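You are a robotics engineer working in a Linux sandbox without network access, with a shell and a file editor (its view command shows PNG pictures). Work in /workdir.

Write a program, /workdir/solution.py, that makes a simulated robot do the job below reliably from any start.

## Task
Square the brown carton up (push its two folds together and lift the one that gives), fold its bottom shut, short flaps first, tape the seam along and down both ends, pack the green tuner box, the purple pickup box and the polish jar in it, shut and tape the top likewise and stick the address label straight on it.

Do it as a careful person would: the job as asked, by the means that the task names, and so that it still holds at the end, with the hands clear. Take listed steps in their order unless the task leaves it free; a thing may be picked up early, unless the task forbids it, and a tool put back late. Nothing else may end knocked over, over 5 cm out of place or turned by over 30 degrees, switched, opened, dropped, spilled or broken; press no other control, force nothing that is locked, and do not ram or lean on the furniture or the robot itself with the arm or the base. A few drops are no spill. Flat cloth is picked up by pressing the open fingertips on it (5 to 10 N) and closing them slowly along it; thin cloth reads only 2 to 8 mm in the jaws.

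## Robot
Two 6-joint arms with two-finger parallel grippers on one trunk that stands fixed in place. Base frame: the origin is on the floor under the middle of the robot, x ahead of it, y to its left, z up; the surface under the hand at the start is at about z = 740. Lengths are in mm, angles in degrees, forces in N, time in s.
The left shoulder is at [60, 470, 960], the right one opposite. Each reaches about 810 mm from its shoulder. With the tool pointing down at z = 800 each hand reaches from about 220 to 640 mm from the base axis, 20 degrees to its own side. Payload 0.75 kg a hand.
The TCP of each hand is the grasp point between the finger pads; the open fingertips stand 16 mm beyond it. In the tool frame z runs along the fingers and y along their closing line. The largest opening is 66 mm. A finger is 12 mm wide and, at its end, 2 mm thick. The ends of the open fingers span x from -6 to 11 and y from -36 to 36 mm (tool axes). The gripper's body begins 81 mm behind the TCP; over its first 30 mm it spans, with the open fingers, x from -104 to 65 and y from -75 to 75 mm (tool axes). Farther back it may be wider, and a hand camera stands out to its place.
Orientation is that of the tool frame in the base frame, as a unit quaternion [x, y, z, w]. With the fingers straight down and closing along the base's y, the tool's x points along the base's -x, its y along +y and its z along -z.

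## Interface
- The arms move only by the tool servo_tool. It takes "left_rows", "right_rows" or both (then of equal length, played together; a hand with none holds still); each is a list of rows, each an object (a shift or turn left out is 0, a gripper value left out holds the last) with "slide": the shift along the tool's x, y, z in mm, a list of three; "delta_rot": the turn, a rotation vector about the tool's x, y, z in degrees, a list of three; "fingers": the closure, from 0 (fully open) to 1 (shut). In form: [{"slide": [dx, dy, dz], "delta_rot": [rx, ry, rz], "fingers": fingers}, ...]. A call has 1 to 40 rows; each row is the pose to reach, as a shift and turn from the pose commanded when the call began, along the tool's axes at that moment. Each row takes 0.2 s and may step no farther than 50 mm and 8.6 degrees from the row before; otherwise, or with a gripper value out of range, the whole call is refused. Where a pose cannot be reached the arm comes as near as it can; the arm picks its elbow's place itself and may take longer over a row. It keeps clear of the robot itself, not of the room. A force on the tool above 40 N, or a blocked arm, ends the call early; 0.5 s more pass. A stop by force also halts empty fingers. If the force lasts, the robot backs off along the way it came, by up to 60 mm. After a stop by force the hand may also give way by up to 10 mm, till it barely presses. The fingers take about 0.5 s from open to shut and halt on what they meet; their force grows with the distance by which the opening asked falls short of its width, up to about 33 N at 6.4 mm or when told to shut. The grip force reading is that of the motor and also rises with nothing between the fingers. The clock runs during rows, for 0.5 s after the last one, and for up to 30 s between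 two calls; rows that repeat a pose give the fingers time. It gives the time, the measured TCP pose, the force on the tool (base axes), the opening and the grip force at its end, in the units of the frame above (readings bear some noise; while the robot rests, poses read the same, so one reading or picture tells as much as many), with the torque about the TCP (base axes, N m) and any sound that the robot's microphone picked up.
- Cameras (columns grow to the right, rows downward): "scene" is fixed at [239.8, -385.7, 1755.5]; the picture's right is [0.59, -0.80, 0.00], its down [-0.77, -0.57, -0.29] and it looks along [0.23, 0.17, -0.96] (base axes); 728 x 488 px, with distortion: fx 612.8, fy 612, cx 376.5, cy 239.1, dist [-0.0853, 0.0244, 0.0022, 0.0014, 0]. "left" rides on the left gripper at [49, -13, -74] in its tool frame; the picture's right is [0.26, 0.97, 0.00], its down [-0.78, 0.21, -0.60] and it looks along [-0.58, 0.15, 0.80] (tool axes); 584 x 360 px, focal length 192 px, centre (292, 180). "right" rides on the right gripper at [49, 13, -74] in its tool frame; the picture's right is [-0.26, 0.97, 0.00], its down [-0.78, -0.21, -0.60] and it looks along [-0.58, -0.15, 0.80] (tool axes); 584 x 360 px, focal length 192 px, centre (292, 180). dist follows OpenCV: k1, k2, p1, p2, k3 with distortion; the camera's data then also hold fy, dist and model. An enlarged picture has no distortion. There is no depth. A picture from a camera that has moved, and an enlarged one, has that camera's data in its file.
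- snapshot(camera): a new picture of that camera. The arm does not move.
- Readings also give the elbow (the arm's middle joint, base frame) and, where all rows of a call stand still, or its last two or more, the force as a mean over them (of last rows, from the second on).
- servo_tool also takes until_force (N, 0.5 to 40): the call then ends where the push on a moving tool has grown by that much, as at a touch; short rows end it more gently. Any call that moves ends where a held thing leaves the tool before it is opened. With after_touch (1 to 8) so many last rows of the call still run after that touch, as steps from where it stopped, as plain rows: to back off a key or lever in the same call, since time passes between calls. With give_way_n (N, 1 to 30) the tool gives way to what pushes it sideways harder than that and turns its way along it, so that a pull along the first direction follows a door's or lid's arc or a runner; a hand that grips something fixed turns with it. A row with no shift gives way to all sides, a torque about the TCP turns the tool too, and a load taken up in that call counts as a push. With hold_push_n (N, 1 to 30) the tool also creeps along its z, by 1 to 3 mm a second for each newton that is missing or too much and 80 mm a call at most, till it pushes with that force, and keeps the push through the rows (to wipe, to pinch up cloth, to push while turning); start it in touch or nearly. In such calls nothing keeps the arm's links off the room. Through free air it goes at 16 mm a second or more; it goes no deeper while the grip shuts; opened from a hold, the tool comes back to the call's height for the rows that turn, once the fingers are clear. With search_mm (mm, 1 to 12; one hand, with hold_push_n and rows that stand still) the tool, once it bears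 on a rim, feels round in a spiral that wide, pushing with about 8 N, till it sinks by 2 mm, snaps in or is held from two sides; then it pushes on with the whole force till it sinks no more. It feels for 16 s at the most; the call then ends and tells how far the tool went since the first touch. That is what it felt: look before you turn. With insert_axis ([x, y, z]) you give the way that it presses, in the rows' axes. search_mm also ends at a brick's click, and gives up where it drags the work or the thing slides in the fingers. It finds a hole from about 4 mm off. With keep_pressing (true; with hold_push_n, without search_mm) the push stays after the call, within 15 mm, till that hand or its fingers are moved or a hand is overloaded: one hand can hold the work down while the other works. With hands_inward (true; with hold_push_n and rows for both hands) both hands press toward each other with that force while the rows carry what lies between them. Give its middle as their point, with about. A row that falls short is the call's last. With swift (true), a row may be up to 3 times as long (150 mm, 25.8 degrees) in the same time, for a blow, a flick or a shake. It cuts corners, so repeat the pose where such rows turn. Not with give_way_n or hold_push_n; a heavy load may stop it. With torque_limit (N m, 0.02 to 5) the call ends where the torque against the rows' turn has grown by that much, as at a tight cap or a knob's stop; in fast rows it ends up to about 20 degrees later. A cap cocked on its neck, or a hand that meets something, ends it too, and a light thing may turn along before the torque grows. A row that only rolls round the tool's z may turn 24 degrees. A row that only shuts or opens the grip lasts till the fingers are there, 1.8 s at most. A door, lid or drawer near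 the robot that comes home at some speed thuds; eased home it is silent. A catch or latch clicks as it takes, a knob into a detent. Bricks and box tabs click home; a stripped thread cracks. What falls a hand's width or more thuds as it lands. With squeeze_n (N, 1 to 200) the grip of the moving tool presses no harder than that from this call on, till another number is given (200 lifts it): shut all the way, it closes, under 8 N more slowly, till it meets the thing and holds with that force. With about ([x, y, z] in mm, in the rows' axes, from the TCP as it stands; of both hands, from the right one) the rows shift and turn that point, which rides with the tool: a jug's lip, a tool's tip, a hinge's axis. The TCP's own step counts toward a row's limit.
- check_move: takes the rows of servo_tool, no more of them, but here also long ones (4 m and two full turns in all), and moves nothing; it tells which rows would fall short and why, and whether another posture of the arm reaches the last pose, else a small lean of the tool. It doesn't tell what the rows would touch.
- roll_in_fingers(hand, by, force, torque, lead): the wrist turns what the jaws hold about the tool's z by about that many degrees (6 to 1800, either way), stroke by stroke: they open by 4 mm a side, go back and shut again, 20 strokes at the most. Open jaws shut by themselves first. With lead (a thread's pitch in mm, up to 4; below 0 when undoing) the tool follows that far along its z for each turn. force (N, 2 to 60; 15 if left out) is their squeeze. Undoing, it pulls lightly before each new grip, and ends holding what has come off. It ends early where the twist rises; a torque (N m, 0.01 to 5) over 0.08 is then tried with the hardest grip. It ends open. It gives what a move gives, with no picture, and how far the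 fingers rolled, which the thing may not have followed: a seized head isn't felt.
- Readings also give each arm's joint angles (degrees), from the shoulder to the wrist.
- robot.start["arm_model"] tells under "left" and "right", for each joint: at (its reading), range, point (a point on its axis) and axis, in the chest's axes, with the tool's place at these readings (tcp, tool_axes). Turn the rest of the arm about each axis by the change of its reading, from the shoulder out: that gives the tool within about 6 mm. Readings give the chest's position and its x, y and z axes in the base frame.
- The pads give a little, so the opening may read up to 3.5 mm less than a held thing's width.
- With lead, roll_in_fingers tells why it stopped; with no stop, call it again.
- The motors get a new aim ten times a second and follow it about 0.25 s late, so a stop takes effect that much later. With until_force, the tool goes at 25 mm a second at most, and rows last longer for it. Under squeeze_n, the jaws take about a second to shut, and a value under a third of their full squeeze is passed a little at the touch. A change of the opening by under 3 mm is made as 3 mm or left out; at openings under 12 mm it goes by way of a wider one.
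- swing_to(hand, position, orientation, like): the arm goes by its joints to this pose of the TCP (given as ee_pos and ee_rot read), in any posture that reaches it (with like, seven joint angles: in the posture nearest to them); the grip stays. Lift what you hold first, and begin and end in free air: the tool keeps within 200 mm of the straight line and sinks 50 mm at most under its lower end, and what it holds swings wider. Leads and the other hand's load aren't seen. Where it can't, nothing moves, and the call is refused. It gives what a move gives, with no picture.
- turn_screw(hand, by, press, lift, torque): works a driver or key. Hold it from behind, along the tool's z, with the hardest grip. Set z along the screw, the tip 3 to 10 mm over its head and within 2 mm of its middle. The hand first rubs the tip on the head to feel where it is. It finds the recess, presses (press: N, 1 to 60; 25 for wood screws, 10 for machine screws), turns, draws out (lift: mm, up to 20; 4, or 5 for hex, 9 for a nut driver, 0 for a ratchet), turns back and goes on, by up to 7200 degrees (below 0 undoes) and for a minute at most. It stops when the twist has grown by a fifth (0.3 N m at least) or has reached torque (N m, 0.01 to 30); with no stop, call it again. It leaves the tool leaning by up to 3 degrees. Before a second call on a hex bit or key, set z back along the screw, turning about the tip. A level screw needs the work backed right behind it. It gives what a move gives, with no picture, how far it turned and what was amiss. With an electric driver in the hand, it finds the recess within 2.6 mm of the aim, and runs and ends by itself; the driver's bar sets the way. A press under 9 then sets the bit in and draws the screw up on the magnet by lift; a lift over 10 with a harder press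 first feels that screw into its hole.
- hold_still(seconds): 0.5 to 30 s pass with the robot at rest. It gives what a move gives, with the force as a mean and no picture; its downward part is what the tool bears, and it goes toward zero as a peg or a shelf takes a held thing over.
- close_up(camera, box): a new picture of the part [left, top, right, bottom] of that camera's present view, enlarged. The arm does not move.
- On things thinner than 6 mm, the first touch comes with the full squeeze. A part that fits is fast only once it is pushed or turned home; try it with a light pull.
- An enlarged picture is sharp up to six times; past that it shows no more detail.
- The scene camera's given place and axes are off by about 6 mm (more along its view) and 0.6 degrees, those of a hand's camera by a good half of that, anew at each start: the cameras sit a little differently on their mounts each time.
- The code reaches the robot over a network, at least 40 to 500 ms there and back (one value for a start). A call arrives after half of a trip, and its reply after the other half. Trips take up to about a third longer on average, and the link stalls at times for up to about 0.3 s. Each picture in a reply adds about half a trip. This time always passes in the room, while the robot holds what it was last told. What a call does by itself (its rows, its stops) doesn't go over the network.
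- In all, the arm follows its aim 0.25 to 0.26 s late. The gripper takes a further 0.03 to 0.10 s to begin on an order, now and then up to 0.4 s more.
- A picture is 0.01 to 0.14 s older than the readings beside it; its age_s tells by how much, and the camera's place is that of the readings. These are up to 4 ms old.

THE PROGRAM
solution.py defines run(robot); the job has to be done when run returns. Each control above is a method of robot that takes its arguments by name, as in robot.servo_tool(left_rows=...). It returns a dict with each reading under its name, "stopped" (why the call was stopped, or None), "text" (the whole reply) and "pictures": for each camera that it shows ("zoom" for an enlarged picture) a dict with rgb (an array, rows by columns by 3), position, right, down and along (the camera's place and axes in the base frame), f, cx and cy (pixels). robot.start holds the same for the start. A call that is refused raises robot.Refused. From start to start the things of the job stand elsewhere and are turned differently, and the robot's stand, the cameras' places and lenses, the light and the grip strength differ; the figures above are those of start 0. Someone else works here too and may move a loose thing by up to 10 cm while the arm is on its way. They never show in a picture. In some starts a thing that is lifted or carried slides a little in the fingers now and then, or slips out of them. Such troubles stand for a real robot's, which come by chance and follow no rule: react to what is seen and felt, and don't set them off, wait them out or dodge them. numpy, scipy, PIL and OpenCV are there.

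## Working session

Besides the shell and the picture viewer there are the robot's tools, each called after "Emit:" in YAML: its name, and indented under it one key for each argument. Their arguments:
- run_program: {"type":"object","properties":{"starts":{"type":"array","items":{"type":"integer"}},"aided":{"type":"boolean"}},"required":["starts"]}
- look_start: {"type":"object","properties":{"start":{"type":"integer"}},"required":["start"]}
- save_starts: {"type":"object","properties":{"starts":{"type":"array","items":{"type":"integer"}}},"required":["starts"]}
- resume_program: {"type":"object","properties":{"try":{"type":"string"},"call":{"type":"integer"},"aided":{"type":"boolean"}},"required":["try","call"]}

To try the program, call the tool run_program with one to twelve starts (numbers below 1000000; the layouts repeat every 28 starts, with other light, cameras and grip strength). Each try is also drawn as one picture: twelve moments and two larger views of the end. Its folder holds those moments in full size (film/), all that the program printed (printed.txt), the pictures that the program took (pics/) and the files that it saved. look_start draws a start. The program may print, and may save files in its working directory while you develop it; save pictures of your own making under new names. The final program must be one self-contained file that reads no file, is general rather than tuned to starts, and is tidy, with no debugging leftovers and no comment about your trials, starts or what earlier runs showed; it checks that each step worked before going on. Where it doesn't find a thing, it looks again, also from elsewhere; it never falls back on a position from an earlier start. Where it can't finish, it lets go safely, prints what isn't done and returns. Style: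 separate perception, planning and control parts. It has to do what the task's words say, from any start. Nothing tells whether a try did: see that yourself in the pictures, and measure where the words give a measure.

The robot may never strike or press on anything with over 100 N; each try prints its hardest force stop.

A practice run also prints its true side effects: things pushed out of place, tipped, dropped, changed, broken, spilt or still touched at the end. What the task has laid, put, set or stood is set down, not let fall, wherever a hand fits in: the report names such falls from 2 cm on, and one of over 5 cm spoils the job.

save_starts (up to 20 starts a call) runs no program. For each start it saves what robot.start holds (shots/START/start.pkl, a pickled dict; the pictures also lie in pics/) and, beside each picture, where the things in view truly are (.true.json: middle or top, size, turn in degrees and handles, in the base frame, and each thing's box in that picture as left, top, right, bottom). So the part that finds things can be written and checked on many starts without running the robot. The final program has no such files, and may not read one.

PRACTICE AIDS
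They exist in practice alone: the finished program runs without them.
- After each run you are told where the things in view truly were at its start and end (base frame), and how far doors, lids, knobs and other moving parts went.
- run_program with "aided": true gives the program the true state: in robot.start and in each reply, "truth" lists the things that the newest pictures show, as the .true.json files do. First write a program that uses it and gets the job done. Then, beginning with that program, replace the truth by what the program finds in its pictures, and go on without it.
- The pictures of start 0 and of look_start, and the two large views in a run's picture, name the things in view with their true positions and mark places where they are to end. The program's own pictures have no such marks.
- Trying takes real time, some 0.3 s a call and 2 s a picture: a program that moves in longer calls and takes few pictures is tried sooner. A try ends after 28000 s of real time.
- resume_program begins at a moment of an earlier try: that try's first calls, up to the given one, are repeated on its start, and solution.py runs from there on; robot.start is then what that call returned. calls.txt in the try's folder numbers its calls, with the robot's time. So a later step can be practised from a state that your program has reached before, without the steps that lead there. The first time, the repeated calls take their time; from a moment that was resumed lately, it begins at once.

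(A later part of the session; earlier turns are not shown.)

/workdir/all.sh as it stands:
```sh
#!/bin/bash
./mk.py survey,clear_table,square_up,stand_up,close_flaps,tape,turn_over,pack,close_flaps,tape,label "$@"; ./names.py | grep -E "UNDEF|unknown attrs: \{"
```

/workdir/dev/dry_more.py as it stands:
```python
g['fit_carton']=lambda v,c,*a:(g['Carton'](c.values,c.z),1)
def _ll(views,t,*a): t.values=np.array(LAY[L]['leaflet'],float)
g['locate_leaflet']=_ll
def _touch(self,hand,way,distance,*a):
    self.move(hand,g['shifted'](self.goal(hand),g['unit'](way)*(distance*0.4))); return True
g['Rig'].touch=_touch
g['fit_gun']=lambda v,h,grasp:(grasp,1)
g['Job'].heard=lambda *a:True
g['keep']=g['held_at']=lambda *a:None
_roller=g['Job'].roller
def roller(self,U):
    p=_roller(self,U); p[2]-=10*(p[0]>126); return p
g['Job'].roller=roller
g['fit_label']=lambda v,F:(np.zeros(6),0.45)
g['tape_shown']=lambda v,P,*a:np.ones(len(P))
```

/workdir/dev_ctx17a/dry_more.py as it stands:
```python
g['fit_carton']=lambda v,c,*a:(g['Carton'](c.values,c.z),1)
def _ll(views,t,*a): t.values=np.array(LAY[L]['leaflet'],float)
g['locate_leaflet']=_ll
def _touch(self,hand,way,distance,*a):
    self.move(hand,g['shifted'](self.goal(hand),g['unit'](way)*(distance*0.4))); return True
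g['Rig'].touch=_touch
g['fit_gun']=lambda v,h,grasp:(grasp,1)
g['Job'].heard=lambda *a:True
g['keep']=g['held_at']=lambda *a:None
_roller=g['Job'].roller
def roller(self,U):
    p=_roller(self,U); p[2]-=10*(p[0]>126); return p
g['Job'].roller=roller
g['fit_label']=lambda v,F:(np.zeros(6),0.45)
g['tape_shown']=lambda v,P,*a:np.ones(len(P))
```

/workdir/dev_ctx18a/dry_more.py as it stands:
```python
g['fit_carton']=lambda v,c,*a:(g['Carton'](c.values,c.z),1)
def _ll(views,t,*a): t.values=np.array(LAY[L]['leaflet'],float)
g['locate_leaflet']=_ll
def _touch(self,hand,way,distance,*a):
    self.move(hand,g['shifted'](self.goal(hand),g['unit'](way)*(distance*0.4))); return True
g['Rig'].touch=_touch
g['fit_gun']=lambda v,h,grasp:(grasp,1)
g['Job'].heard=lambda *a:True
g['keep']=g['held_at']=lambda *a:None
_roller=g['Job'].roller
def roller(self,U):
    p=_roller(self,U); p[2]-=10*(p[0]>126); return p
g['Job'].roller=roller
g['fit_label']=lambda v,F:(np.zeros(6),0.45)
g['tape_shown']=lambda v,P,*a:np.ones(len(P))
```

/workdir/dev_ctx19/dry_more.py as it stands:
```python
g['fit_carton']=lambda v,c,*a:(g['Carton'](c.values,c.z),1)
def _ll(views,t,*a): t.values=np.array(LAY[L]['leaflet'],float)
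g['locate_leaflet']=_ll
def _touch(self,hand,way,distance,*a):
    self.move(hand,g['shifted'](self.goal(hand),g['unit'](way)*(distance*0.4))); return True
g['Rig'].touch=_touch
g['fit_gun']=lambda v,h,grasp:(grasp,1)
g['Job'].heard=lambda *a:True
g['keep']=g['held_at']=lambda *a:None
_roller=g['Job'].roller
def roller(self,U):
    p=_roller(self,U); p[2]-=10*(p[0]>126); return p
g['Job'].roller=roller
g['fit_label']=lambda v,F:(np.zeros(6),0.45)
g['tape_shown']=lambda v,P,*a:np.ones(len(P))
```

```bash
cd /workdir && sed -n '/^def plan_tipping/,/^def [a-oq-z]/p' dev/plan.py | tail -8; grep -h "plan stand" runs/09[137]*/log.txt | sed 's/.*u //' | sort | uniq -c; python3 dev/t9.py "
F=place(420,-200,0); W=place(360,-230,40); g=(1,50,28,0)
for T in [shifted(tipping_pose(F,W,0,g,60),-50*Y)]+tipping_path(F,W,g):
    q=posture('right',T); P=apply(T,hand_points()); print(I(T[:3,3]),I(q),'%.0f plat %.0f post %.0f'%(margin(q),PLATFORM.distance(P).min(),POST.distance(P).min()))
print(LOW,HIGH)
"
```

```text
                + shortfall(room[spot], 40, 20) + abs(spot[1] + 150) / 500 + abs(spot[2] - 45) / 200)

    room = {spot: room_for(standing(spot), blocks) for spot in ((390, -170, 40), (390, -230, 40), (390, -230, 20), (360, -230, 40), (350, -230, 20))}
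    grasps = [(side, offset, slope, 0) for side in (1, -1) for offset in (-20, 15, 50) for slope in (5, 12, 20, 28)]
    return best([(spot, grasp) for spot in room for grasp in grasps], cost, 'stand the carton up', 8)


def fingertip_pose(P, R, toward):
      4 ((350 -230 20) (-1 15 28 0)) 0.3
      1 ((350 -230 20) (-1 50 28 0)) 0.4
      2 ((350 -230 20) (-1 50 28 0)) 0.6
      2 ((350 -230 20) (-1 50 28 0)) 0.7
      2 ((360 -230 40) (1 50 20 0)) 0.2
      1 ((360 -230 40) (1 50 20 0)) 0.3
     13 ((360 -230 40) (1 50 28 0)) 0.9
      5 ((390 -170 40) (1 50 5 0)) 0.1
252,-128,878 87,22,123,-75,66,140 20 plat 18 post 168
252,-78,878 88,28,111,-72,68,134 19 plat 18 post 168
312,-78,878 79,29,109,-77,63,132 28 plat 37 post 228
306,-86,922 77,18,110,-65,57,114 30 plat 84 post 238
279,-107,957 76,6,114,-50,52,94 31 plat 129 post 233
246,-138,986 74,-6,117,-32,53,70 33 plat 144 post 233
220,-171,1007 70,-14,118,-16,60,47 37 plat 156 post 251
207,-194,1020 66,-15,115,-6,70,30 41 plat 169 post 260
212,-195,1025 61,-9,107,-1,80,22 46 plat 175 post 275
250,-164,1020 57,6,91,2,91,17 35 plat 177 post 320
286,-133,1008 54,22,72,4,104,14 22 plat 178 post 367
320,-105,986 52,40,47,6,120,14 6 plat 178 post 411
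320,-105,1012 53,32,55,4,111,14 15 plat 197 post 401
320,-105,1038 54,24,61,2,103,14 23 plat 219 post 391
[-175. -104.    2. -175. -105. -175.] [107.  70. 178. 175. 126. 175.]
```

```bash
cd /workdir && ./all.sh; ./dry.py 22 2>&1 | tail -3; cp -r dev dev_ctx20a
```

```text
dry ok 22 t=983 cpu 51
```

Emit:
run_program:
  starts: [42,35,43,31,50,84,54,29,30,16]
  aided: true

```text
start 42: the program ran to its end; ended at 1041 s after 612 calls; force stops 0; side effects: none; picture: runs/099_start42/film.png
truly, at the start (base frame, mm): brown carton middle [474.0, -68.0, 742.0], turned -85.0 degrees; green tuner box middle [414.0, 294.0, 757.0], turned 61.0 degrees; brown carton inside top [429.0, -71.0, 828.0], turned -85.0 degrees; purple pickup box middle [332.0, 134.0, 759.0], turned 86.0 degrees; polish jar middle [414.0, 153.0, 761.0], turned 23.0 degrees; address label middle [524.0, 219.0, 815.0], turned -74.0 degrees; label feeder middle [582.0, 236.0, 777.0], turned -74.0 degrees; brown carton front bottom flap middle [380.0, -75.0, 742.0], turned to 0.0 degrees (shut 90.0, open 0.0); brown carton left bottom flap middle [381.0, -40.0, 749.0], turned to 0.0 degrees (shut 90.0, open 0.0); brown carton back bottom flap middle [394.0, -244.0, 752.0], turned to 0.0 degrees (shut 90.0, open 0.0); brown carton left wall middle [471.0, -33.0, 749.0], turned to 2.0 degrees (shut 90.0, open 0.0); brown carton right bottom flap middle [400.0, -279.0, 745.0], turned to -0.0 degrees (shut 90.0, open 0.0); brown carton back wall middle [487.0, -237.0, 752.0], turned to 178.0 degrees (shut 90.0, open 0.0); brown carton right wall middle [490.0, -272.0, 745.0], turned to 2.0 degrees (shut 90.0, open 0.0); brown carton left top flap middle [560.0, -25.0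, 749.0], turned to 0.0 degrees (shut 90.0, open 0.0); brown carton front top flap middle [567.0, -60.0, 742.0], turned to 0.0 degrees (shut 90.0, open 0.0)
truly, at the end (base frame, mm): brown carton middle [507.0, -153.0, 792.0], turned -56.0 degrees; address label middle [461.0, -165.0, 845.0], turned -145.0 degrees; brown carton left top flap middle [392.0, -137.0, 839.0], turned to 90.0 degrees (shut 90.0, open 0.0); brown carton right top flap middle [479.0, -268.0, 839.0], turned to 90.0 degrees (shut 90.0, open 0.0); brown carton left wall middle [367.0, -102.0, 792.0], turned to 89.4 degrees (shut 90.0, open 0.0); brown carton back top flap middle [400.0, -227.0, 843.0], turned to 90.0 degrees (shut 90.0, open 0.0); red tape gun middle [515.0, -432.0, 769.0], turned 22.0 degrees; brown carton front top flap middle [471.0, -177.0, 843.0], turned to 90.2 degrees (shut 90.0, open 0.0); brown carton right wall middle [504.0, -303.0, 792.0], turned to 89.4 degrees (shut 90.0, open 0.0); brown carton back wall middle [364.0, -252.0, 792.0], turned to 90.6 degrees (shut 90.0, open 0.0); label feeder middle [582.0, 236.0, 777.0], turned -74.0 degrees; brown carton back bottom flap middle [400.0, -227.0, 742.0], turned to 90.0 degrees (shut 90.0, open 0.0)
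truly, parts that move: brown carton front bottom flap turns from 90 (shut) to 0 (open) degrees: 0 at the start, -2.9 to 90.3 on the way, 90 at the end; brown carton left bottom flap turns from 90 (shut) to 0 (open) degrees: 0 at the start, 0 to 112.8 on the way, 89.7 at the end; brown carton back bottom flap turns from 90 (shut) to 0 (open) degrees: 0 at the start, -1.9 to 90.3 on the way, 90 at the end; brown carton left wall turns from 90 (shut) to 0 (open) degrees: 2 at the start, 2 to 135 on the way, 89.4 at the end; brown carton right bottom flap turns from 90 (shut) to 0 (open) degrees: -0 at the start, -2.9 to 107 on the way, 89.7 at the end; brown carton back wall turns from 90 (shut) to 0 (open) degrees: 178 at the start, 45 to 178 on the way, 90.6 at the end; brown carton right wall turns from 90 (shut) to 0 (open) degrees: 2 at the start, 2 to 135 on the way, 89.4 at the end; brown carton left top flap turns from 90 (shut) to 0 (open) degrees: 0 at the start, 0 to 102.5 on the way, 90 at the end

start 35: the program ran to its end; ended at 742 s after 385 calls; force stops 0; side effects: pc pickup is still touched; pc tuners is still touched; pc polish is still touched; picture: runs/099_start35/film.png
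truly, at the start (base frame, mm): green tuner box middle [477.0, 205.0, 757.0], turned -22.0 degrees; brown carton inside top [410.0, -117.0, 828.0], turned -102.0 degrees; purple pickup box middle [381.0, 73.0, 759.0], turned 147.0 degrees; polish jar middle [502.0, 91.0, 761.0], turned -152.0 degrees; address label middle [616.0, 142.0, 815.0], turned -114.0 degrees; brown carton front bottom flap middle [362.0, -107.0, 742.0], turned to 0.0 degrees (shut 90.0, open 0.0); brown carton left bottom flap middle [373.0, -73.0, 749.0], turned to 0.0 degrees (shut 90.0, open 0.0); brown carton back bottom flap middle [326.0, -273.0, 752.0], turned to 0.0 degrees (shut 90.0, open 0.0); brown carton left wall middle [461.0, -92.0, 749.0], turned to 2.0 degrees (shut 90.0, open 0.0); brown carton back wall middle [418.0, -293.0, 752.0], turned to 178.0 degrees (shut 90.0, open 0.0); brown carton left top flap middle [549.0, -111.0, 749.0], turned to 0.0 degrees (shut 90.0, open 0.0); brown carton front top flap middle [545.0, -146.0, 742.0], turned to 0.0 degrees (shut 90.0, open 0.0); brown carton back top flap middle [509.0, -312.0, 752.0], turned to 0.0 degrees (shut 90.0, open 0.0); label feeder middle [670.0, 118.0, 777.0], turned -114.0 degrees
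truly, at the end (base frame, mm): brown carton middle [511.0, -163.0, 792.0], turned -61.0 degrees; green tuner box middle [9.0, -85.0, 850.0], turned 0.0 degrees; brown carton inside top [436.0, -205.0, 748.0], turned -61.0 degrees; purple pickup box middle [8.0, -4.0, 852.0], turned -180.0 degrees; polish jar middle [462.0, -250.0, 985.0], turned -34.0 degrees; address label middle [616.0, 142.0, 815.0], turned -114.0 degrees; brown carton right top flap middle [494.0, -309.0, 882.0], turned to -0.8 degrees (shut 90.0, open 0.0); brown carton front top flap middle [506.0, -165.0, 886.0], turned to 7.4 degrees (shut 90.0, open 0.0); brown carton back top flap middle [357.0, -242.0, 886.0], turned to 0.6 degrees (shut 90.0, open 0.0); brown carton left top flap middle [374.0, -97.0, 882.0], turned to 0.4 degrees (shut 90.0, open 0.0); brown carton right wall middle [494.0, -309.0, 792.0], turned to 92.0 degrees (shut 90.0, open 0.0); brown carton back wall middle [357.0, -242.0, 792.0], turned to 88.0 degrees (shut 90.0, open 0.0); brown carton right bottom flap middle [474.0, -270.0, 745.0], turned to 89.8 degrees (shut 90.0, open 0.0); brown carton front bottom flap middle [474.0, -184.0, 742.0], turned to 90.0 degrees (shut 90.0, open 0.0); brown carton back bottom flap middle [395.0, -221.0, 742.0], turned to 90.0 degrees (shut 90.0, open 0.0); brown carton left wall middle [374.0, -96.0, 792.0], turned to 92.0 degrees (shut 90.0, open 0.0)
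truly, parts that move: brown carton front bottom flap turns from 90 (shut) to 0 (open) degrees: 0 at the start, -0.4 to 90.3 on the way, 90 at the end; brown carton left bottom flap turns from 90 (shut) to 0 (open) degrees: 0 at the start, 0 to 110.2 on the way, 89.8 at the end; brown carton back bottom flap turns from 90 (shut) to 0 (open) degrees: 0 at the start, -1.4 to 90.3 on the way, 90 at the end; brown carton left wall turns from 90 (shut) to 0 (open) degrees: 2 at the start, 2 to 134.9 on the way, 92 at the end; brown carton back wall turns from 90 (shut) to 0 (open) degrees: 178 at the start, 45.1 to 178 on the way, 88 at the end; brown carton left top flap turns from 90 (shut) to 0 (open) degrees: 0 at the start, -5.3 to 0.5 on the way, 0.4 at the end; brown carton front top flap turns from 90 (shut) to 0 (open) degrees: 0 at the start, 0 to 23.6 on the way, 7.4 at the end; brown carton back top flap turns from 90 (shut) to 0 (open) degrees: 0 at the start, -2.3 to 1.2 on the way, 0.6 at the end
FAILED pack Trouble('the polish jar does not go into the carton')

start 43: the program ran to its end; ended at 1130 s after 598 calls; force stops 0; side effects: none; picture: runs/099_start43/film.png
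truly, at the start (base frame, mm): green tuner box middle [419.0, 111.0, 757.0], turned 177.0 degrees; brown carton inside top [370.0, -242.0, 828.0], turned -96.0 degrees; purple pickup box middle [357.0, 2.0, 759.0], turned -67.0 degrees; polish jar middle [462.0, 228.0, 761.0], turned -57.0 degrees; address label middle [528.0, 30.0, 815.0], turned -75.0 degrees; brown carton front top flap middle [508.0, -255.0, 742.0], turned to 0.0 degrees (shut 90.0, open 0.0); brown carton left top flap middle [507.0, -220.0, 749.0], turned to 0.0 degrees (shut 90.0, open 0.0); brown carton left wall middle [418.0, -211.0, 749.0], turned to 2.0 degrees (shut 90.0, open 0.0); brown carton back wall middle [398.0, -415.0, 752.0], turned to 178.0 degrees (shut 90.0, open 0.0); brown carton back top flap middle [491.0, -424.0, 752.0], turned to 0.0 degrees (shut 90.0, open 0.0); brown carton left bottom flap middle [328.0, -203.0, 749.0], turned to 0.0 degrees (shut 90.0, open 0.0); brown carton front bottom flap middle [321.0, -237.0, 742.0], turned to 0.0 degrees (shut 90.0, open 0.0); brown carton back bottom flap middle [304.0, -406.0, 752.0], turned to 0.0 degrees (shut 90.0, open 0.0); leaflet middle [716.0, -349.0, 873.0], turned -100.0 degrees; label feeder middle [586.0, 45.0, 777.0], turned -75.0 degrees
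truly, at the end (base frame, mm): brown carton middle [505.0, -169.0, 792.0], turned -53.0 degrees; address label middle [459.0, -185.0, 845.0], turned -146.0 degrees; brown carton left top flap middle [387.0, -159.0, 839.0], turned to 90.0 degrees (shut 90.0, open 0.0); brown carton right top flap middle [484.0, -283.0, 839.0], turned to 90.0 degrees (shut 90.0, open 0.0); brown carton left wall middle [362.0, -124.0, 792.0], turned to 90.7 degrees (shut 90.0, open 0.0); brown carton back top flap middle [400.0, -246.0, 843.0], turned to 90.0 degrees (shut 90.0, open 0.0); brown carton front top flap middle [471.0, -195.0, 843.0], turned to 90.3 degrees (shut 90.0, open 0.0); label feeder middle [586.0, 45.0, 777.0], turned -75.0 degrees; brown carton right wall middle [509.0, -318.0, 792.0], turned to 90.7 degrees (shut 90.0, open 0.0); brown carton back wall middle [366.0, -272.0, 792.0], turned to 89.3 degrees (shut 90.0, open 0.0); red tape gun middle [508.0, -679.0, 769.0], turned -6.0 degrees; leaflet middle [718.0, -349.0, 873.0], turned -100.0 degrees
truly, parts that move: brown carton front top flap turns from 90 (shut) to 0 (open) degrees: 0 at the start, -1.3 to 90.3 on the way, 90.3 at the end; brown carton left top flap turns from 90 (shut) to 0 (open) degrees: 0 at the start, -0.3 to 102.5 on the way, 90 at the end; brown carton left wall turns from 90 (shut) to 0 (open) degrees: 2 at the start, 2 to 135 on the way, 90.7 at the end; brown carton back wall turns from 90 (shut) to 0 (open) degrees: 178 at the start, 45 to 178 on the way, 89.3 at the end; brown carton back top flap turns from 90 (shut) to 0 (open) degrees: 0 at the start, -2.2 to 90.3 on the way, 90 at the end; brown carton left bottom flap turns from 90 (shut) to 0 (open) degrees: 0 at the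 start, -0.9 to 112.6 on the way, 89.7 at the end; brown carton front bottom flap turns from 90 (shut) to 0 (open) degrees: 0 at the start, -1 to 90.3 on the way, 90 at the end; brown carton back bottom flap turns from 90 (shut) to 0 (open) degrees: 0 at the start, -1.5 to 90.3 on the way, 90 at the end

start 31: the program ran to its end; ended at 1088 s after 625 calls; force stops 0; side effects: none; picture: runs/099_start31/film.png
truly, at the start (base frame, mm): brown carton middle [455.0, -215.0, 742.0], turned -81.0 degrees; green tuner box middle [468.0, 283.0, 757.0], turned 149.0 degrees; brown carton inside top [410.0, -222.0, 828.0], turned -81.0 degrees; purple pickup box middle [445.0, 6.0, 759.0], turned -87.0 degrees; polish jar middle [442.0, 155.0, 761.0], turned -9.0 degrees; address label middle [507.0, 65.0, 815.0], turned -72.0 degrees; brown carton left bottom flap middle [360.0, -194.0, 749.0], turned to 0.0 degrees (shut 90.0, open 0.0); brown carton front bottom flap middle [362.0, -229.0, 742.0], turned to 0.0 degrees (shut 90.0, open 0.0); brown carton left wall middle [449.0, -180.0, 749.0], turned to 2.0 degrees (shut 90.0, open 0.0); brown carton back bottom flap middle [387.0, -397.0, 752.0], turned to 0.0 degrees (shut 90.0, open 0.0); brown carton back wall middle [480.0, -383.0, 752.0], turned to 178.0 degrees (shut 90.0, open 0.0); brown carton left top flap middle [538.0, -167.0, 749.0], turned to 0.0 degrees (shut 90.0, open 0.0); brown carton front top flap middle [547.0, -201.0, 742.0], turned to 0.0 degrees (shut 90.0, open 0.0); brown carton right bottom flap middle [397.0, -431.0, 745.0], turned to -0.0 degrees (shut 90.0, open 0.0); label feeder middle [564.0, 83.0, 777.0], turned -72.0 degrees; brown carton right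 wall middle [485.0, -418.0, 745.0], turned to 2.0 degrees (shut 90.0, open 0.0)
truly, at the end (base frame, mm): brown carton middle [501.0, -154.0, 792.0], turned -56.0 degrees; address label middle [456.0, -169.0, 845.0], turned -148.0 degrees; brown carton left top flap middle [388.0, -139.0, 839.0], turned to 89.9 degrees (shut 90.0, open 0.0); brown carton right top flap middle [473.0, -272.0, 839.0], turned to 89.9 degrees (shut 90.0, open 0.0); brown carton left wall middle [363.0, -104.0, 792.0], turned to 87.7 degrees (shut 90.0, open 0.0); brown carton back top flap middle [396.0, -232.0, 843.0], turned to 90.0 degrees (shut 90.0, open 0.0); label feeder middle [564.0, 83.0, 777.0], turned -72.0 degrees; brown carton right wall middle [498.0, -307.0, 792.0], turned to 87.7 degrees (shut 90.0, open 0.0); brown carton front top flap middle [465.0, -178.0, 843.0], turned to 90.2 degrees (shut 90.0, open 0.0); brown carton back wall middle [360.0, -256.0, 792.0], turned to 92.3 degrees (shut 90.0, open 0.0); brown carton back bottom flap middle [396.0, -232.0, 742.0], turned to 90.0 degrees (shut 90.0, open 0.0)
truly, parts that move: brown carton left bottom flap turns from 90 (shut) to 0 (open) degrees: 0 at the start, -1.2 to 113.9 on the way, 89.7 at the end; brown carton front bottom flap turns from 90 (shut) to 0 (open) degrees: 0 at the start, -1 to 90.3 on the way, 90 at the end; brown carton left wall turns from 90 (shut) to 0 (open) degrees: 2 at the start, 2 to 135 on the way, 87.7 at the end; brown carton back bottom flap turns from 90 (shut) to 0 (open) degrees: 0 at the start, -1.3 to 90.3 on the way, 90 at the end; brown carton back wall turns from 90 (shut) to 0 (open) degrees: 178 at the start, 45 to 178 on the way, 92.3 at the end; brown carton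 left top flap turns from 90 (shut) to 0 (open) degrees: 0 at the start, 0 to 102.5 on the way, 89.9 at the end; brown carton front top flap turns from 90 (shut) to 0 (open) degrees: 0 at the start, -1.3 to 90.3 on the way, 90.2 at the end; brown carton right bottom flap turns from 90 (shut) to 0 (open) degrees: -0 at the start, -1.8 to 109.5 on the way, 89.7 at the end

start 50: the program ran to its end; ended at 296 s after 143 calls; force stops 0; side effects: pc pickup on the floor; pc tuners is still touched; pc polish is still touched; picture: runs/099_start50/film.png
truly, at the start (base frame, mm): brown carton middle [500.0, -168.0, 742.0], turned -115.0 degrees; green tuner box middle [454.0, 132.0, 757.0], turned -8.0 degrees; brown carton inside top [459.0, -149.0, 828.0], turned -115.0 degrees; purple pickup box middle [413.0, 21.0, 759.0], turned -163.0 degrees; polish jar middle [437.0, 256.0, 761.0], turned -67.0 degrees; address label middle [611.0, 45.0, 815.0], turned -86.0 degrees; brown carton back bottom flap middle [343.0, -282.0, 752.0], turned to 0.0 degrees (shut 90.0, open 0.0); brown carton front bottom flap middle [415.0, -128.0, 742.0], turned to 0.0 degrees (shut 90.0, open 0.0); brown carton right bottom flap middle [331.0, -315.0, 745.0], turned to -0.0 degrees (shut 90.0, open 0.0); brown carton back wall middle [428.0, -322.0, 752.0], turned to 178.0 degrees (shut 90.0, open 0.0); brown carton left bottom flap middle [433.0, -98.0, 749.0], turned to 0.0 degrees (shut 90.0, open 0.0); brown carton left wall middle [515.0, -136.0, 749.0], turned to 2.0 degrees (shut 90.0, open 0.0); brown carton back top flap middle [513.0, -362.0, 752.0], turned to 0.0 degrees (shut 90.0, open 0.0); brown carton front top flap middle [585.0,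 -208.0, 742.0], turned to 0.0 degrees (shut 90.0, open 0.0); brown carton left top flap middle [596.0, -174.0, 749.0], turned to 0.0 degrees (shut 90.0, open 0.0); label feeder middle [670.0, 49.0, 777.0], turned -86.0 degrees
truly, at the end (base frame, mm): brown carton middle [500.0, -168.0, 742.0], turned -115.0 degrees; green tuner box middle [12.0, -85.0, 850.0], turned -179.0 degrees; brown carton inside top [459.0, -149.0, 828.0], turned -115.0 degrees; polish jar middle [12.0, -3.0, 854.0], turned -66.0 degrees; address label middle [611.0, 45.0, 815.0], turned -86.0 degrees; red tape gun middle [514.0, -539.0, 769.0], turned 9.0 degrees; brown carton right wall middle [413.0, -354.0, 745.0], turned to 2.0 degrees (shut 90.0, open 0.0); brown carton right bottom flap middle [331.0, -315.0, 745.0], turned to -0.0 degrees (shut 90.0, open 0.0); brown carton back wall middle [428.0, -322.0, 752.0], turned to 178.0 degrees (shut 90.0, open 0.0); brown carton back bottom flap middle [343.0, -282.0, 752.0], turned to 0.0 degrees (shut 90.0, open 0.0)
truly, parts that move: brown carton back bottom flap turns from 90 (shut) to 0 (open) degrees: 0 at the start, 0 to 0 on the way, 0 at the end; brown carton front bottom flap turns from 90 (shut) to 0 (open) degrees: 0 at the start, 0 to 0 on the way, 0 at the end; brown carton right bottom flap turns from 90 (shut) to 0 (open) degrees: -0 at the start, -0 to -0 on the way, -0 at the end; brown carton back wall turns from 90 (shut) to 0 (open) degrees: 178 at the start, 178 to 178 on the way, 178 at the end; brown carton left bottom flap turns from 90 (shut) to 0 (open) degrees: 0 at the start, 0 to 0 on the way, 0 at the end; brown carton left wall turns from 90 (shut) to 0 (open) degrees: 2 at the start, 2 to 2 on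 the way, 2 at the end; brown carton back top flap turns from 90 (shut) to 0 (open) degrees: 0 at the start, 0 to 0 on the way, 0 at the end; brown carton front top flap turns from 90 (shut) to 0 (open) degrees: 0 at the start, 0 to 0 on the way, 0 at the end
FAILED clear_table Trouble('the purple pickup box is not to be seen')

start 84: the program ran to its end; ended at 1099 s after 623 calls; force stops 1, the hardest at 40 N; side effects: none; picture: runs/099_start84/film.png
truly, at the start (base frame, mm): brown carton middle [441.0, -182.0, 742.0], turned -95.0 degrees; green tuner box middle [456.0, 71.0, 757.0], turned -52.0 degrees; brown carton inside top [396.0, -178.0, 828.0], turned -95.0 degrees; purple pickup box middle [313.0, 33.0, 759.0], turned 162.0 degrees; polish jar middle [379.0, 247.0, 761.0], turned -64.0 degrees; address label middle [569.0, 83.0, 815.0], turned -117.0 degrees; brown carton left bottom flap middle [354.0, -140.0, 749.0], turned to 0.0 degrees (shut 90.0, open 0.0); brown carton front bottom flap middle [347.0, -174.0, 742.0], turned to 0.0 degrees (shut 90.0, open 0.0); brown carton left wall middle [444.0, -147.0, 749.0], turned to 2.0 degrees (shut 90.0, open 0.0); brown carton left top flap middle [533.0, -154.0, 749.0], turned to 0.0 degrees (shut 90.0, open 0.0); brown carton back bottom flap middle [334.0, -344.0, 752.0], turned to 0.0 degrees (shut 90.0, open 0.0); brown carton front top flap middle [534.0, -190.0, 742.0], turned to 0.0 degrees (shut 90.0, open 0.0); brown carton back wall middle [427.0, -351.0, 752.0], turned to 178.0 degrees (shut 90.0, open 0.0); brown carton right bottom flap middle [335.0, -379.0, 745.0], turned to -0.0 degrees (shut 90.0, open 0.0); brown carton back top flap middle [521.0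, -359.0, 752.0], turned to 0.0 degrees (shut 90.0, open 0.0); label feeder middle [623.0, 56.0, 777.0], turned -117.0 degrees
truly, at the end (base frame, mm): brown carton middle [504.0, -162.0, 792.0], turned -58.0 degrees; address label middle [467.0, -191.0, 848.0], turned -151.0 degrees; brown carton left top flap middle [391.0, -143.0, 839.0], turned to 89.6 degrees (shut 90.0, open 0.0); brown carton right top flap middle [472.0, -278.0, 839.0], turned to 89.6 degrees (shut 90.0, open 0.0); brown carton left wall middle [367.0, -107.0, 792.0], turned to 88.4 degrees (shut 90.0, open 0.0); brown carton back top flap middle [396.0, -235.0, 846.0], turned to 86.1 degrees (shut 90.0, open 0.0); brown carton front top flap middle [468.0, -185.0, 846.0], turned to 86.7 degrees (shut 90.0, open 0.0); brown carton right wall middle [496.0, -314.0, 792.0], turned to 88.4 degrees (shut 90.0, open 0.0); red tape gun middle [529.0, -617.0, 769.0], turned 4.0 degrees; brown carton back wall middle [359.0, -258.0, 792.0], turned to 91.6 degrees (shut 90.0, open 0.0); label feeder middle [623.0, 56.0, 777.0], turned -117.0 degrees; brown carton right bottom flap middle [472.0, -278.0, 745.0], turned to 89.7 degrees (shut 90.0, open 0.0); brown carton front bottom flap middle [467.0, -185.0, 742.0], turned to 90.0 degrees (shut 90.0, open 0.0)
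truly, parts that move: brown carton left bottom flap turns from 90 (shut) to 0 (open) degrees: 0 at the start, -0.9 to 119 on the way, 89.7 at the end; brown carton front bottom flap turns from 90 (shut) to 0 (open) degrees: 0 at the start, -1.7 to 90.3 on the way, 90 at the end; brown carton left wall turns from 90 (shut) to 0 (open) degrees: 2 at the start, 2 to 135 on the way, 88.4 at the end; brown carton left top flap turns from 90 (shut) to 0 (open) degrees: 0 at the start, -0.3 to 101.3 on the way, 89.6 at the end; brown carton back bottom flap turns from 90 (shut) to 0 (open) degrees: 0 at the start, -1.6 to 90.3 on the way, 90 at the end; brown carton front top flap turns from 90 (shut) to 0 (open) degrees: 0 at the start, -1.8 to 90.3 on the way, 86.7 at the end; brown carton back wall turns from 90 (shut) to 0 (open) degrees: 178 at the start, 45 to 178 on the way, 91.6 at the end; brown carton right bottom flap turns from 90 (shut) to 0 (open) degrees: -0 at the start, -0.7 to 105.1 on the way, 89.7 at the end

start 54: the program ran to its end; ended at 1154 s after 645 calls; force stops 0; side effects: none; picture: runs/099_start54/film.png
truly, at the start (base frame, mm): brown carton middle [505.0, -252.0, 742.0], turned -103.0 degrees; green tuner box middle [521.0, -6.0, 757.0], turned -76.0 degrees; brown carton inside top [461.0, -242.0, 828.0], turned -103.0 degrees; purple pickup box middle [413.0, 15.0, 759.0], turned -91.0 degrees; polish jar middle [426.0, 179.0, 761.0], turned -40.0 degrees; address label middle [577.0, 8.0, 815.0], turned -87.0 degrees; brown carton front bottom flap middle [413.0, -231.0, 742.0], turned to 0.0 degrees (shut 90.0, open 0.0); brown carton back bottom flap middle [375.0, -396.0, 752.0], turned to 0.0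 degrees (shut 90.0, open 0.0); brown carton back wall middle [466.0, -417.0, 752.0], turned to 178.0 degrees (shut 90.0, open 0.0); brown carton left bottom flap middle [425.0, -197.0, 749.0], turned to 0.0 degrees (shut 90.0, open 0.0); brown carton left wall middle [513.0, -218.0, 749.0], turned to 2.0 degrees (shut 90.0, open 0.0); brown carton right bottom flap middle [371.0, -431.0, 745.0], turned to -0.0 degrees (shut 90.0, open 0.0); brown carton front top flap middle [596.0, -273.0, 742.0], turned to 0.0 degrees (shut 90.0, open 0.0); brown carton back top flap middle [558.0, -439.0, 752.0], turned to 0.0 degrees (shut 90.0, open 0.0); brown carton left top flap middle [600.0, -238.0, 749.0], turned to 0.0 degrees (shut 90.0, open 0.0); label feeder middle [637.0, 11.0, 777.0], turned -87.0 degrees
truly, at the end (base frame, mm): brown carton middle [504.0, -157.0, 792.0], turned -55.0 degrees; address label middle [461.0, -172.0, 845.0], turned -144.0 degrees; brown carton left top flap middle [389.0, -144.0, 839.0], turned to 90.0 degrees (shut 90.0, open 0.0); brown carton right top flap middle [478.0, -274.0, 839.0], turned to 90.0 degrees (shut 90.0, open 0.0); brown carton left wall middle [364.0, -109.0, 792.0], turned to 88.7 degrees (shut 90.0, open 0.0); brown carton back top flap middle [399.0, -235.0, 843.0], turned to 90.0 degrees (shut 90.0, open 0.0); brown carton front top flap middle [468.0, -182.0, 843.0], turned to 90.2 degrees (shut 90.0, open 0.0); brown carton right wall middle [504.0, -309.0, 792.0], turned to 88.7 degrees (shut 90.0, open 0.0); brown carton back wall middle [364.0, -260.0, 792.0], turned to 91.3 degrees (shut 90.0, open 0.0); red tape gun middle [499.0, -664.0, 769.0], turned 3.0 degrees; label feeder middle [637.0, 11.0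, 777.0], turned -87.0 degrees; brown carton back bottom flap middle [399.0, -235.0, 742.0], turned to 90.0 degrees (shut 90.0, open 0.0); brown carton front bottom flap middle [468.0, -182.0, 742.0], turned to 90.0 degrees (shut 90.0, open 0.0)
truly, parts that move: brown carton front bottom flap turns from 90 (shut) to 0 (open) degrees: 0 at the start, -2 to 90.3 on the way, 90 at the end; brown carton back bottom flap turns from 90 (shut) to 0 (open) degrees: 0 at the start, -1.3 to 90.3 on the way, 90 at the end; brown carton back wall turns from 90 (shut) to 0 (open) degrees: 178 at the start, 45 to 178 on the way, 91.3 at the end; brown carton left bottom flap turns from 90 (shut) to 0 (open) degrees: 0 at the start, -0.3 to 113 on the way, 89.7 at the end; brown carton left wall turns from 90 (shut) to 0 (open) degrees: 2 at the start, 2 to 135 on the way, 88.7 at the end; brown carton right bottom flap turns from 90 (shut) to 0 (open) degrees: -0 at the start, -1.2 to 105.8 on the way, 89.7 at the end; brown carton front top flap turns from 90 (shut) to 0 (open) degrees: 0 at the start, -0.9 to 90.3 on the way, 90.2 at the end; brown carton back top flap turns from 90 (shut) to 0 (open) degrees: 0 at the start, -0.3 to 90.3 on the way, 90 at the end

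start 29: the program ran to its end; ended at 1191 s after 613 calls; force stops 0; side effects: none; picture: runs/099_start29/film.png
truly, at the start (base frame, mm): brown carton middle [399.0, -238.0, 742.0], turned -98.0 degrees; green tuner box middle [456.0, 12.0, 757.0], turned -131.0 degrees; brown carton inside top [355.0, -232.0, 828.0], turned -98.0 degrees; purple pickup box middle [336.0, 195.0, 759.0], turned -15.0 degrees; polish jar middle [333.0, 73.0, 761.0], turned 33.0 degrees; address label middle [569.0, 10.0, 815.0], turned -71.0 degrees; brown carton back top flap middle [468.0, -419.0, 752.0], turned to 0.0 degrees (shut 90.0, open 0.0); brown carton front top flap middle [492.0, -251.0, 742.0], turned to 0.0 degrees (shut 90.0, open 0.0); brown carton back wall middle [375.0, -406.0, 752.0], turned to 178.0 degrees (shut 90.0, open 0.0); brown carton left top flap middle [493.0, -216.0, 749.0], turned to 0.0 degrees (shut 90.0, open 0.0); brown carton left wall middle [404.0, -203.0, 749.0], turned to 2.0 degrees (shut 90.0, open 0.0); brown carton left bottom flap middle [314.0, -191.0, 749.0], turned to 0.0 degrees (shut 90.0, open 0.0); brown carton back bottom flap middle [282.0, -393.0, 752.0], turned to 0.0 degrees (shut 90.0, open 0.0); brown carton front bottom flap middle [306.0, -225.0, 742.0], turned to 0.0 degrees (shut 90.0, open 0.0); label feeder middle [625.0, 30.0, 777.0], turned -71.0 degrees; red tape gun middle [504.0, -610.0, 769.0], turned -5.0 degrees
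truly, at the end (base frame, mm): brown carton middle [511.0, -151.0, 792.0], turned -54.0 degrees; address label middle [465.0, -169.0, 845.0], turned -147.0 degrees; brown carton left top flap middle [396.0, -139.0, 839.0], turned to 90.0 degrees (shut 90.0, open 0.0); brown carton left wall middle [370.0, -105.0, 792.0], turned to 89.0 degrees (shut 90.0, open 0.0); brown carton right top flap middle [488.0, -267.0, 839.0], turned to 90.0 degrees (shut 90.0, open 0.0); brown carton front top flap middle [476.0, -176.0, 843.0], turned to 90.2 degrees (shut 90.0, open 0.0); brown carton back top flap middle [407.0, -230.0, 843.0], turned to 90.0 degrees (shut 90.0, open 0.0); red tape gun middle [512.0, -598.0, 769.0], turned 3.0 degrees; brown carton right wall middle [514.0, -302.0, 792.0], turned to 89.0 degrees (shut 90.0, open 0.0); brown carton back wall middle [372.0, -255.0, 792.0], turned to 91.0 degrees (shut 90.0, open 0.0); label feeder middle [625.0, 30.0, 777.0], turned -71.0 degrees; brown carton front bottom flap middle [476.0, -176.0, 742.0], turned to 90.0 degrees (shut 90.0, open 0.0); brown carton back bottom flap middle [407.0, -230.0, 742.0], turned to 90.0 degrees (shut 90.0, open 0.0)
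truly, parts that move: brown carton back top flap turns from 90 (shut) to 0 (open) degrees: 0 at the start, -1.3 to 90.3 on the way, 90 at the end; brown carton front top flap turns from 90 (shut) to 0 (open) degrees: 0 at the start, -1.5 to 90.3 on the way, 90.2 at the end; brown carton back wall turns from 90 (shut) to 0 (open) degrees: 178 at the start, 45 to 178 on the way, 91 at the end; brown carton left top flap turns from 90 (shut) to 0 (open) degrees: 0 at the start, 0 to 102.5 on the way, 90 at the end; brown carton left wall turns from 90 (shut) to 0 (open) degrees: 2 at the start, 2 to 135 on the way, 89 at the end; brown carton left bottom flap turns from 90 (shut) to 0 (open) degrees: 0 at the start, -0.7 to 125.7 on the way, 89.7 at the end; brown carton back bottom flap turns from 90 (shut) to 0 (open) degrees: 0 at the start, -2.1 to 90.3 on the way, 90 at the end; brown carton front bottom flap turns from 90 (shut) to 0 (open) degrees: 0 at the start, -1.5 to 90.3 on the way, 90 at the end

start 30: the program ran to its end; ended at 1177 s after 611 calls; force stops 0; side effects: none; picture: runs/099_start30/film.png
truly, at the start (base frame, mm): brown carton middle [445.0, -165.0, 742.0], turned -90.0 degrees; green tuner box middle [472.0, 33.0, 757.0], turned -90.0 degrees; brown carton inside top [400.0, -165.0, 828.0], turned -90.0 degrees; purple pickup box middle [332.0, 174.0, 759.0], turned 177.0 degrees; polish jar middle [329.0, 263.0, 761.0], turned 124.0 degrees; address label middle [516.0, 75.0, 815.0], turned -90.0 degrees; brown carton left bottom flap middle [355.0, -130.0, 749.0], turned to 0.0 degrees (shut 90.0, open 0.0); brown carton front bottom flap middle [351.0, -165.0, 742.0], turned to 0.0 degrees (shut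 90.0, open 0.0); brown carton left wall middle [445.0, -130.0, 749.0], turned to 2.0 degrees (shut 90.0, open 0.0); brown carton back bottom flap middle [351.0, -335.0, 752.0], turned to 0.0 degrees (shut 90.0, open 0.0); brown carton back wall middle [445.0, -335.0, 752.0], turned to 178.0 degrees (shut 90.0, open 0.0); brown carton left top flap middle [535.0, -130.0, 749.0], turned to 0.0 degrees (shut 90.0, open 0.0); brown carton front top flap middle [539.0, -165.0, 742.0], turned to 0.0 degrees (shut 90.0, open 0.0); brown carton right bottom flap middle [355.0, -370.0, 745.0], turned to -0.0 degrees (shut 90.0, open 0.0); brown carton right wall middle [445.0, -370.0, 745.0], turned to 2.0 degrees (shut 90.0, open 0.0); label feeder middle [576.0, 75.0, 777.0], turned -90.0 degrees
truly, at the end (base frame, mm): brown carton middle [498.0, -163.0, 792.0], turned -54.0 degrees; address label middle [452.0, -178.0, 845.0], turned -146.0 degrees; brown carton left top flap middle [379.0, -150.0, 839.0], turned to 90.0 degrees (shut 90.0, open 0.0); brown carton right top flap middle [474.0, -275.0, 839.0], turned to 90.0 degrees (shut 90.0, open 0.0); brown carton left wall middle [354.0, -115.0, 792.0], turned to 91.7 degrees (shut 90.0, open 0.0); red tape gun middle [477.0, -599.0, 769.0], turned 7.0 degrees; brown carton back top flap middle [390.0, -236.0, 843.0], turned to 90.0 degrees (shut 90.0, open 0.0); brown carton front top flap middle [463.0, -189.0, 843.0], turned to 90.2 degrees (shut 90.0, open 0.0); label feeder middle [576.0, 75.0, 777.0], turned -90.0 degrees; brown carton right wall middle [499.0, -311.0, 792.0], turned to 91.7 degrees (shut 90.0, open 0.0); brown carton back wall middle [355.0, -262.0, 792.0], turned to 88.3 degrees (shut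 90.0, open 0.0); brown carton back bottom flap middle [390.0, -236.0, 742.0], turned to 90.0 degrees (shut 90.0, open 0.0)
truly, parts that move: brown carton left bottom flap turns from 90 (shut) to 0 (open) degrees: 0 at the start, -0.1 to 111.5 on the way, 89.7 at the end; brown carton front bottom flap turns from 90 (shut) to 0 (open) degrees: 0 at the start, -1 to 90.3 on the way, 90 at the end; brown carton left wall turns from 90 (shut) to 0 (open) degrees: 2 at the start, 2 to 135 on the way, 91.7 at the end; brown carton back bottom flap turns from 90 (shut) to 0 (open) degrees: 0 at the start, -1.5 to 90.3 on the way, 90 at the end; brown carton back wall turns from 90 (shut) to 0 (open) degrees: 178 at the start, 45 to 178 on the way, 88.3 at the end; brown carton left top flap turns from 90 (shut) to 0 (open) degrees: 0 at the start, -0.6 to 102.5 on the way, 90 at the end; brown carton front top flap turns from 90 (shut) to 0 (open) degrees: 0 at the start, -1.3 to 90.3 on the way, 90.2 at the end; brown carton right bottom flap turns from 90 (shut) to 0 (open) degrees: -0 at the start, -1.5 to 108.7 on the way, 89.7 at the end

start 16: the program ran to its end; ended at 1069 s after 615 calls; force stops 0; side effects: none; picture: runs/099_start16/film.png
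truly, at the start (base frame, mm): green tuner box middle [417.0, 122.0, 757.0], turned 1.0 degrees; brown carton inside top [313.0, -65.0, 828.0], turned -89.0 degrees; purple pickup box middle [308.0, 157.0, 759.0], turned -82.0 degrees; polish jar middle [442.0, 275.0, 761.0], turned -12.0 degrees; address label middle [557.0, 112.0, 815.0], turned -81.0 degrees; brown carton left wall middle [357.0, -30.0, 749.0], turned to 2.0 degrees (shut 90.0, open 0.0); brown carton front bottom flap middle [264.0, -66.0, 742.0], turned to 0.0 degrees (shut 90.0, open 0.0); brown carton left bottom flap middle [267.0, -31.0, 749.0], turned to 0.0 degrees (shut 90.0, open 0.0); brown carton back wall middle [359.0, -235.0, 752.0], turned to 178.0 degrees (shut 90.0, open 0.0); brown carton left top flap middle [447.0, -29.0, 749.0], turned to 0.0 degrees (shut 90.0, open 0.0); brown carton front top flap middle [451.0, -64.0, 742.0], turned to 0.0 degrees (shut 90.0, open 0.0); brown carton back bottom flap middle [266.0, -236.0, 752.0], turned to 0.0 degrees (shut 90.0, open 0.0); brown carton back top flap middle [453.0, -234.0, 752.0], turned to 0.0 degrees (shut 90.0, open 0.0); label feeder middle [616.0, 122.0, 777.0], turned -81.0 degrees
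truly, at the end (base frame, mm): brown carton middle [497.0, -160.0, 792.0], turned -56.0 degrees; address label middle [455.0, -174.0, 845.0], turned -148.0 degrees; brown carton left top flap middle [381.0, -145.0, 839.0], turned to 90.0 degrees (shut 90.0, open 0.0); red tape gun middle [461.0, -543.0, 769.0], turned 2.0 degrees; brown carton right top flap middle [470.0, -275.0, 839.0], turned to 90.0 degrees (shut 90.0, open 0.0); brown carton left wall middle [356.0, -109.0, 792.0], turned to 89.8 degrees (shut 90.0, open 0.0); brown carton back top flap middle [389.0, -234.0, 843.0], turned to 90.0 degrees (shut 90.0, open 0.0); brown carton front top flap middle [461.0, -185.0, 843.0], turned to 90.2 degrees (shut 90.0, open 0.0); brown carton right wall middle [494.0, -310.0, 792.0], turned to 89.8 degrees (shut 90.0, open 0.0); brown carton back wall middle [354.0, -259.0, 792.0], turned to 90.2 degrees (shut 90.0, open 0.0); label feeder middle [616.0, 122.0, 777.0], turned -81.0 degrees
truly, parts that move: brown carton left wall turns from 90 (shut) to 0 (open) degrees: 2 at the start, 2 to 135 on the way, 89.8 at the end; brown carton front bottom flap turns from 90 (shut) to 0 (open) degrees: 0 at the start, -0.6 to 90.3 on the way, 90 at the end; brown carton left bottom flap turns from 90 (shut) to 0 (open) degrees: 0 at the start, -0.8 to 110.5 on the way, 89.7 at the end; brown carton back wall turns from 90 (shut) to 0 (open) degrees: 178 at the start, 45 to 178 on the way, 90.2 at the end; brown carton left top flap turns from 90 (shut) to 0 (open) degrees: 0 at the start, -0.7 to 102.5 on the way, 90 at the end; brown carton front top flap turns from 90 (shut) to 0 (open) degrees: 0 at the start, -2 to 90.3 on the way, 90.2 at the end; brown carton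 back bottom flap turns from 90 (shut) to 0 (open) degrees: 0 at the start, -3 to 90.3 on the way, 90 at the end; brown carton back top flap turns from 90 (shut) to 0 (open) degrees: 0 at the start, -1.8 to 90.3 on the way, 90 at the end
  return _methods._mean(a, axis=axis, dtype=dtype,
  ret = um.true_divide(
```

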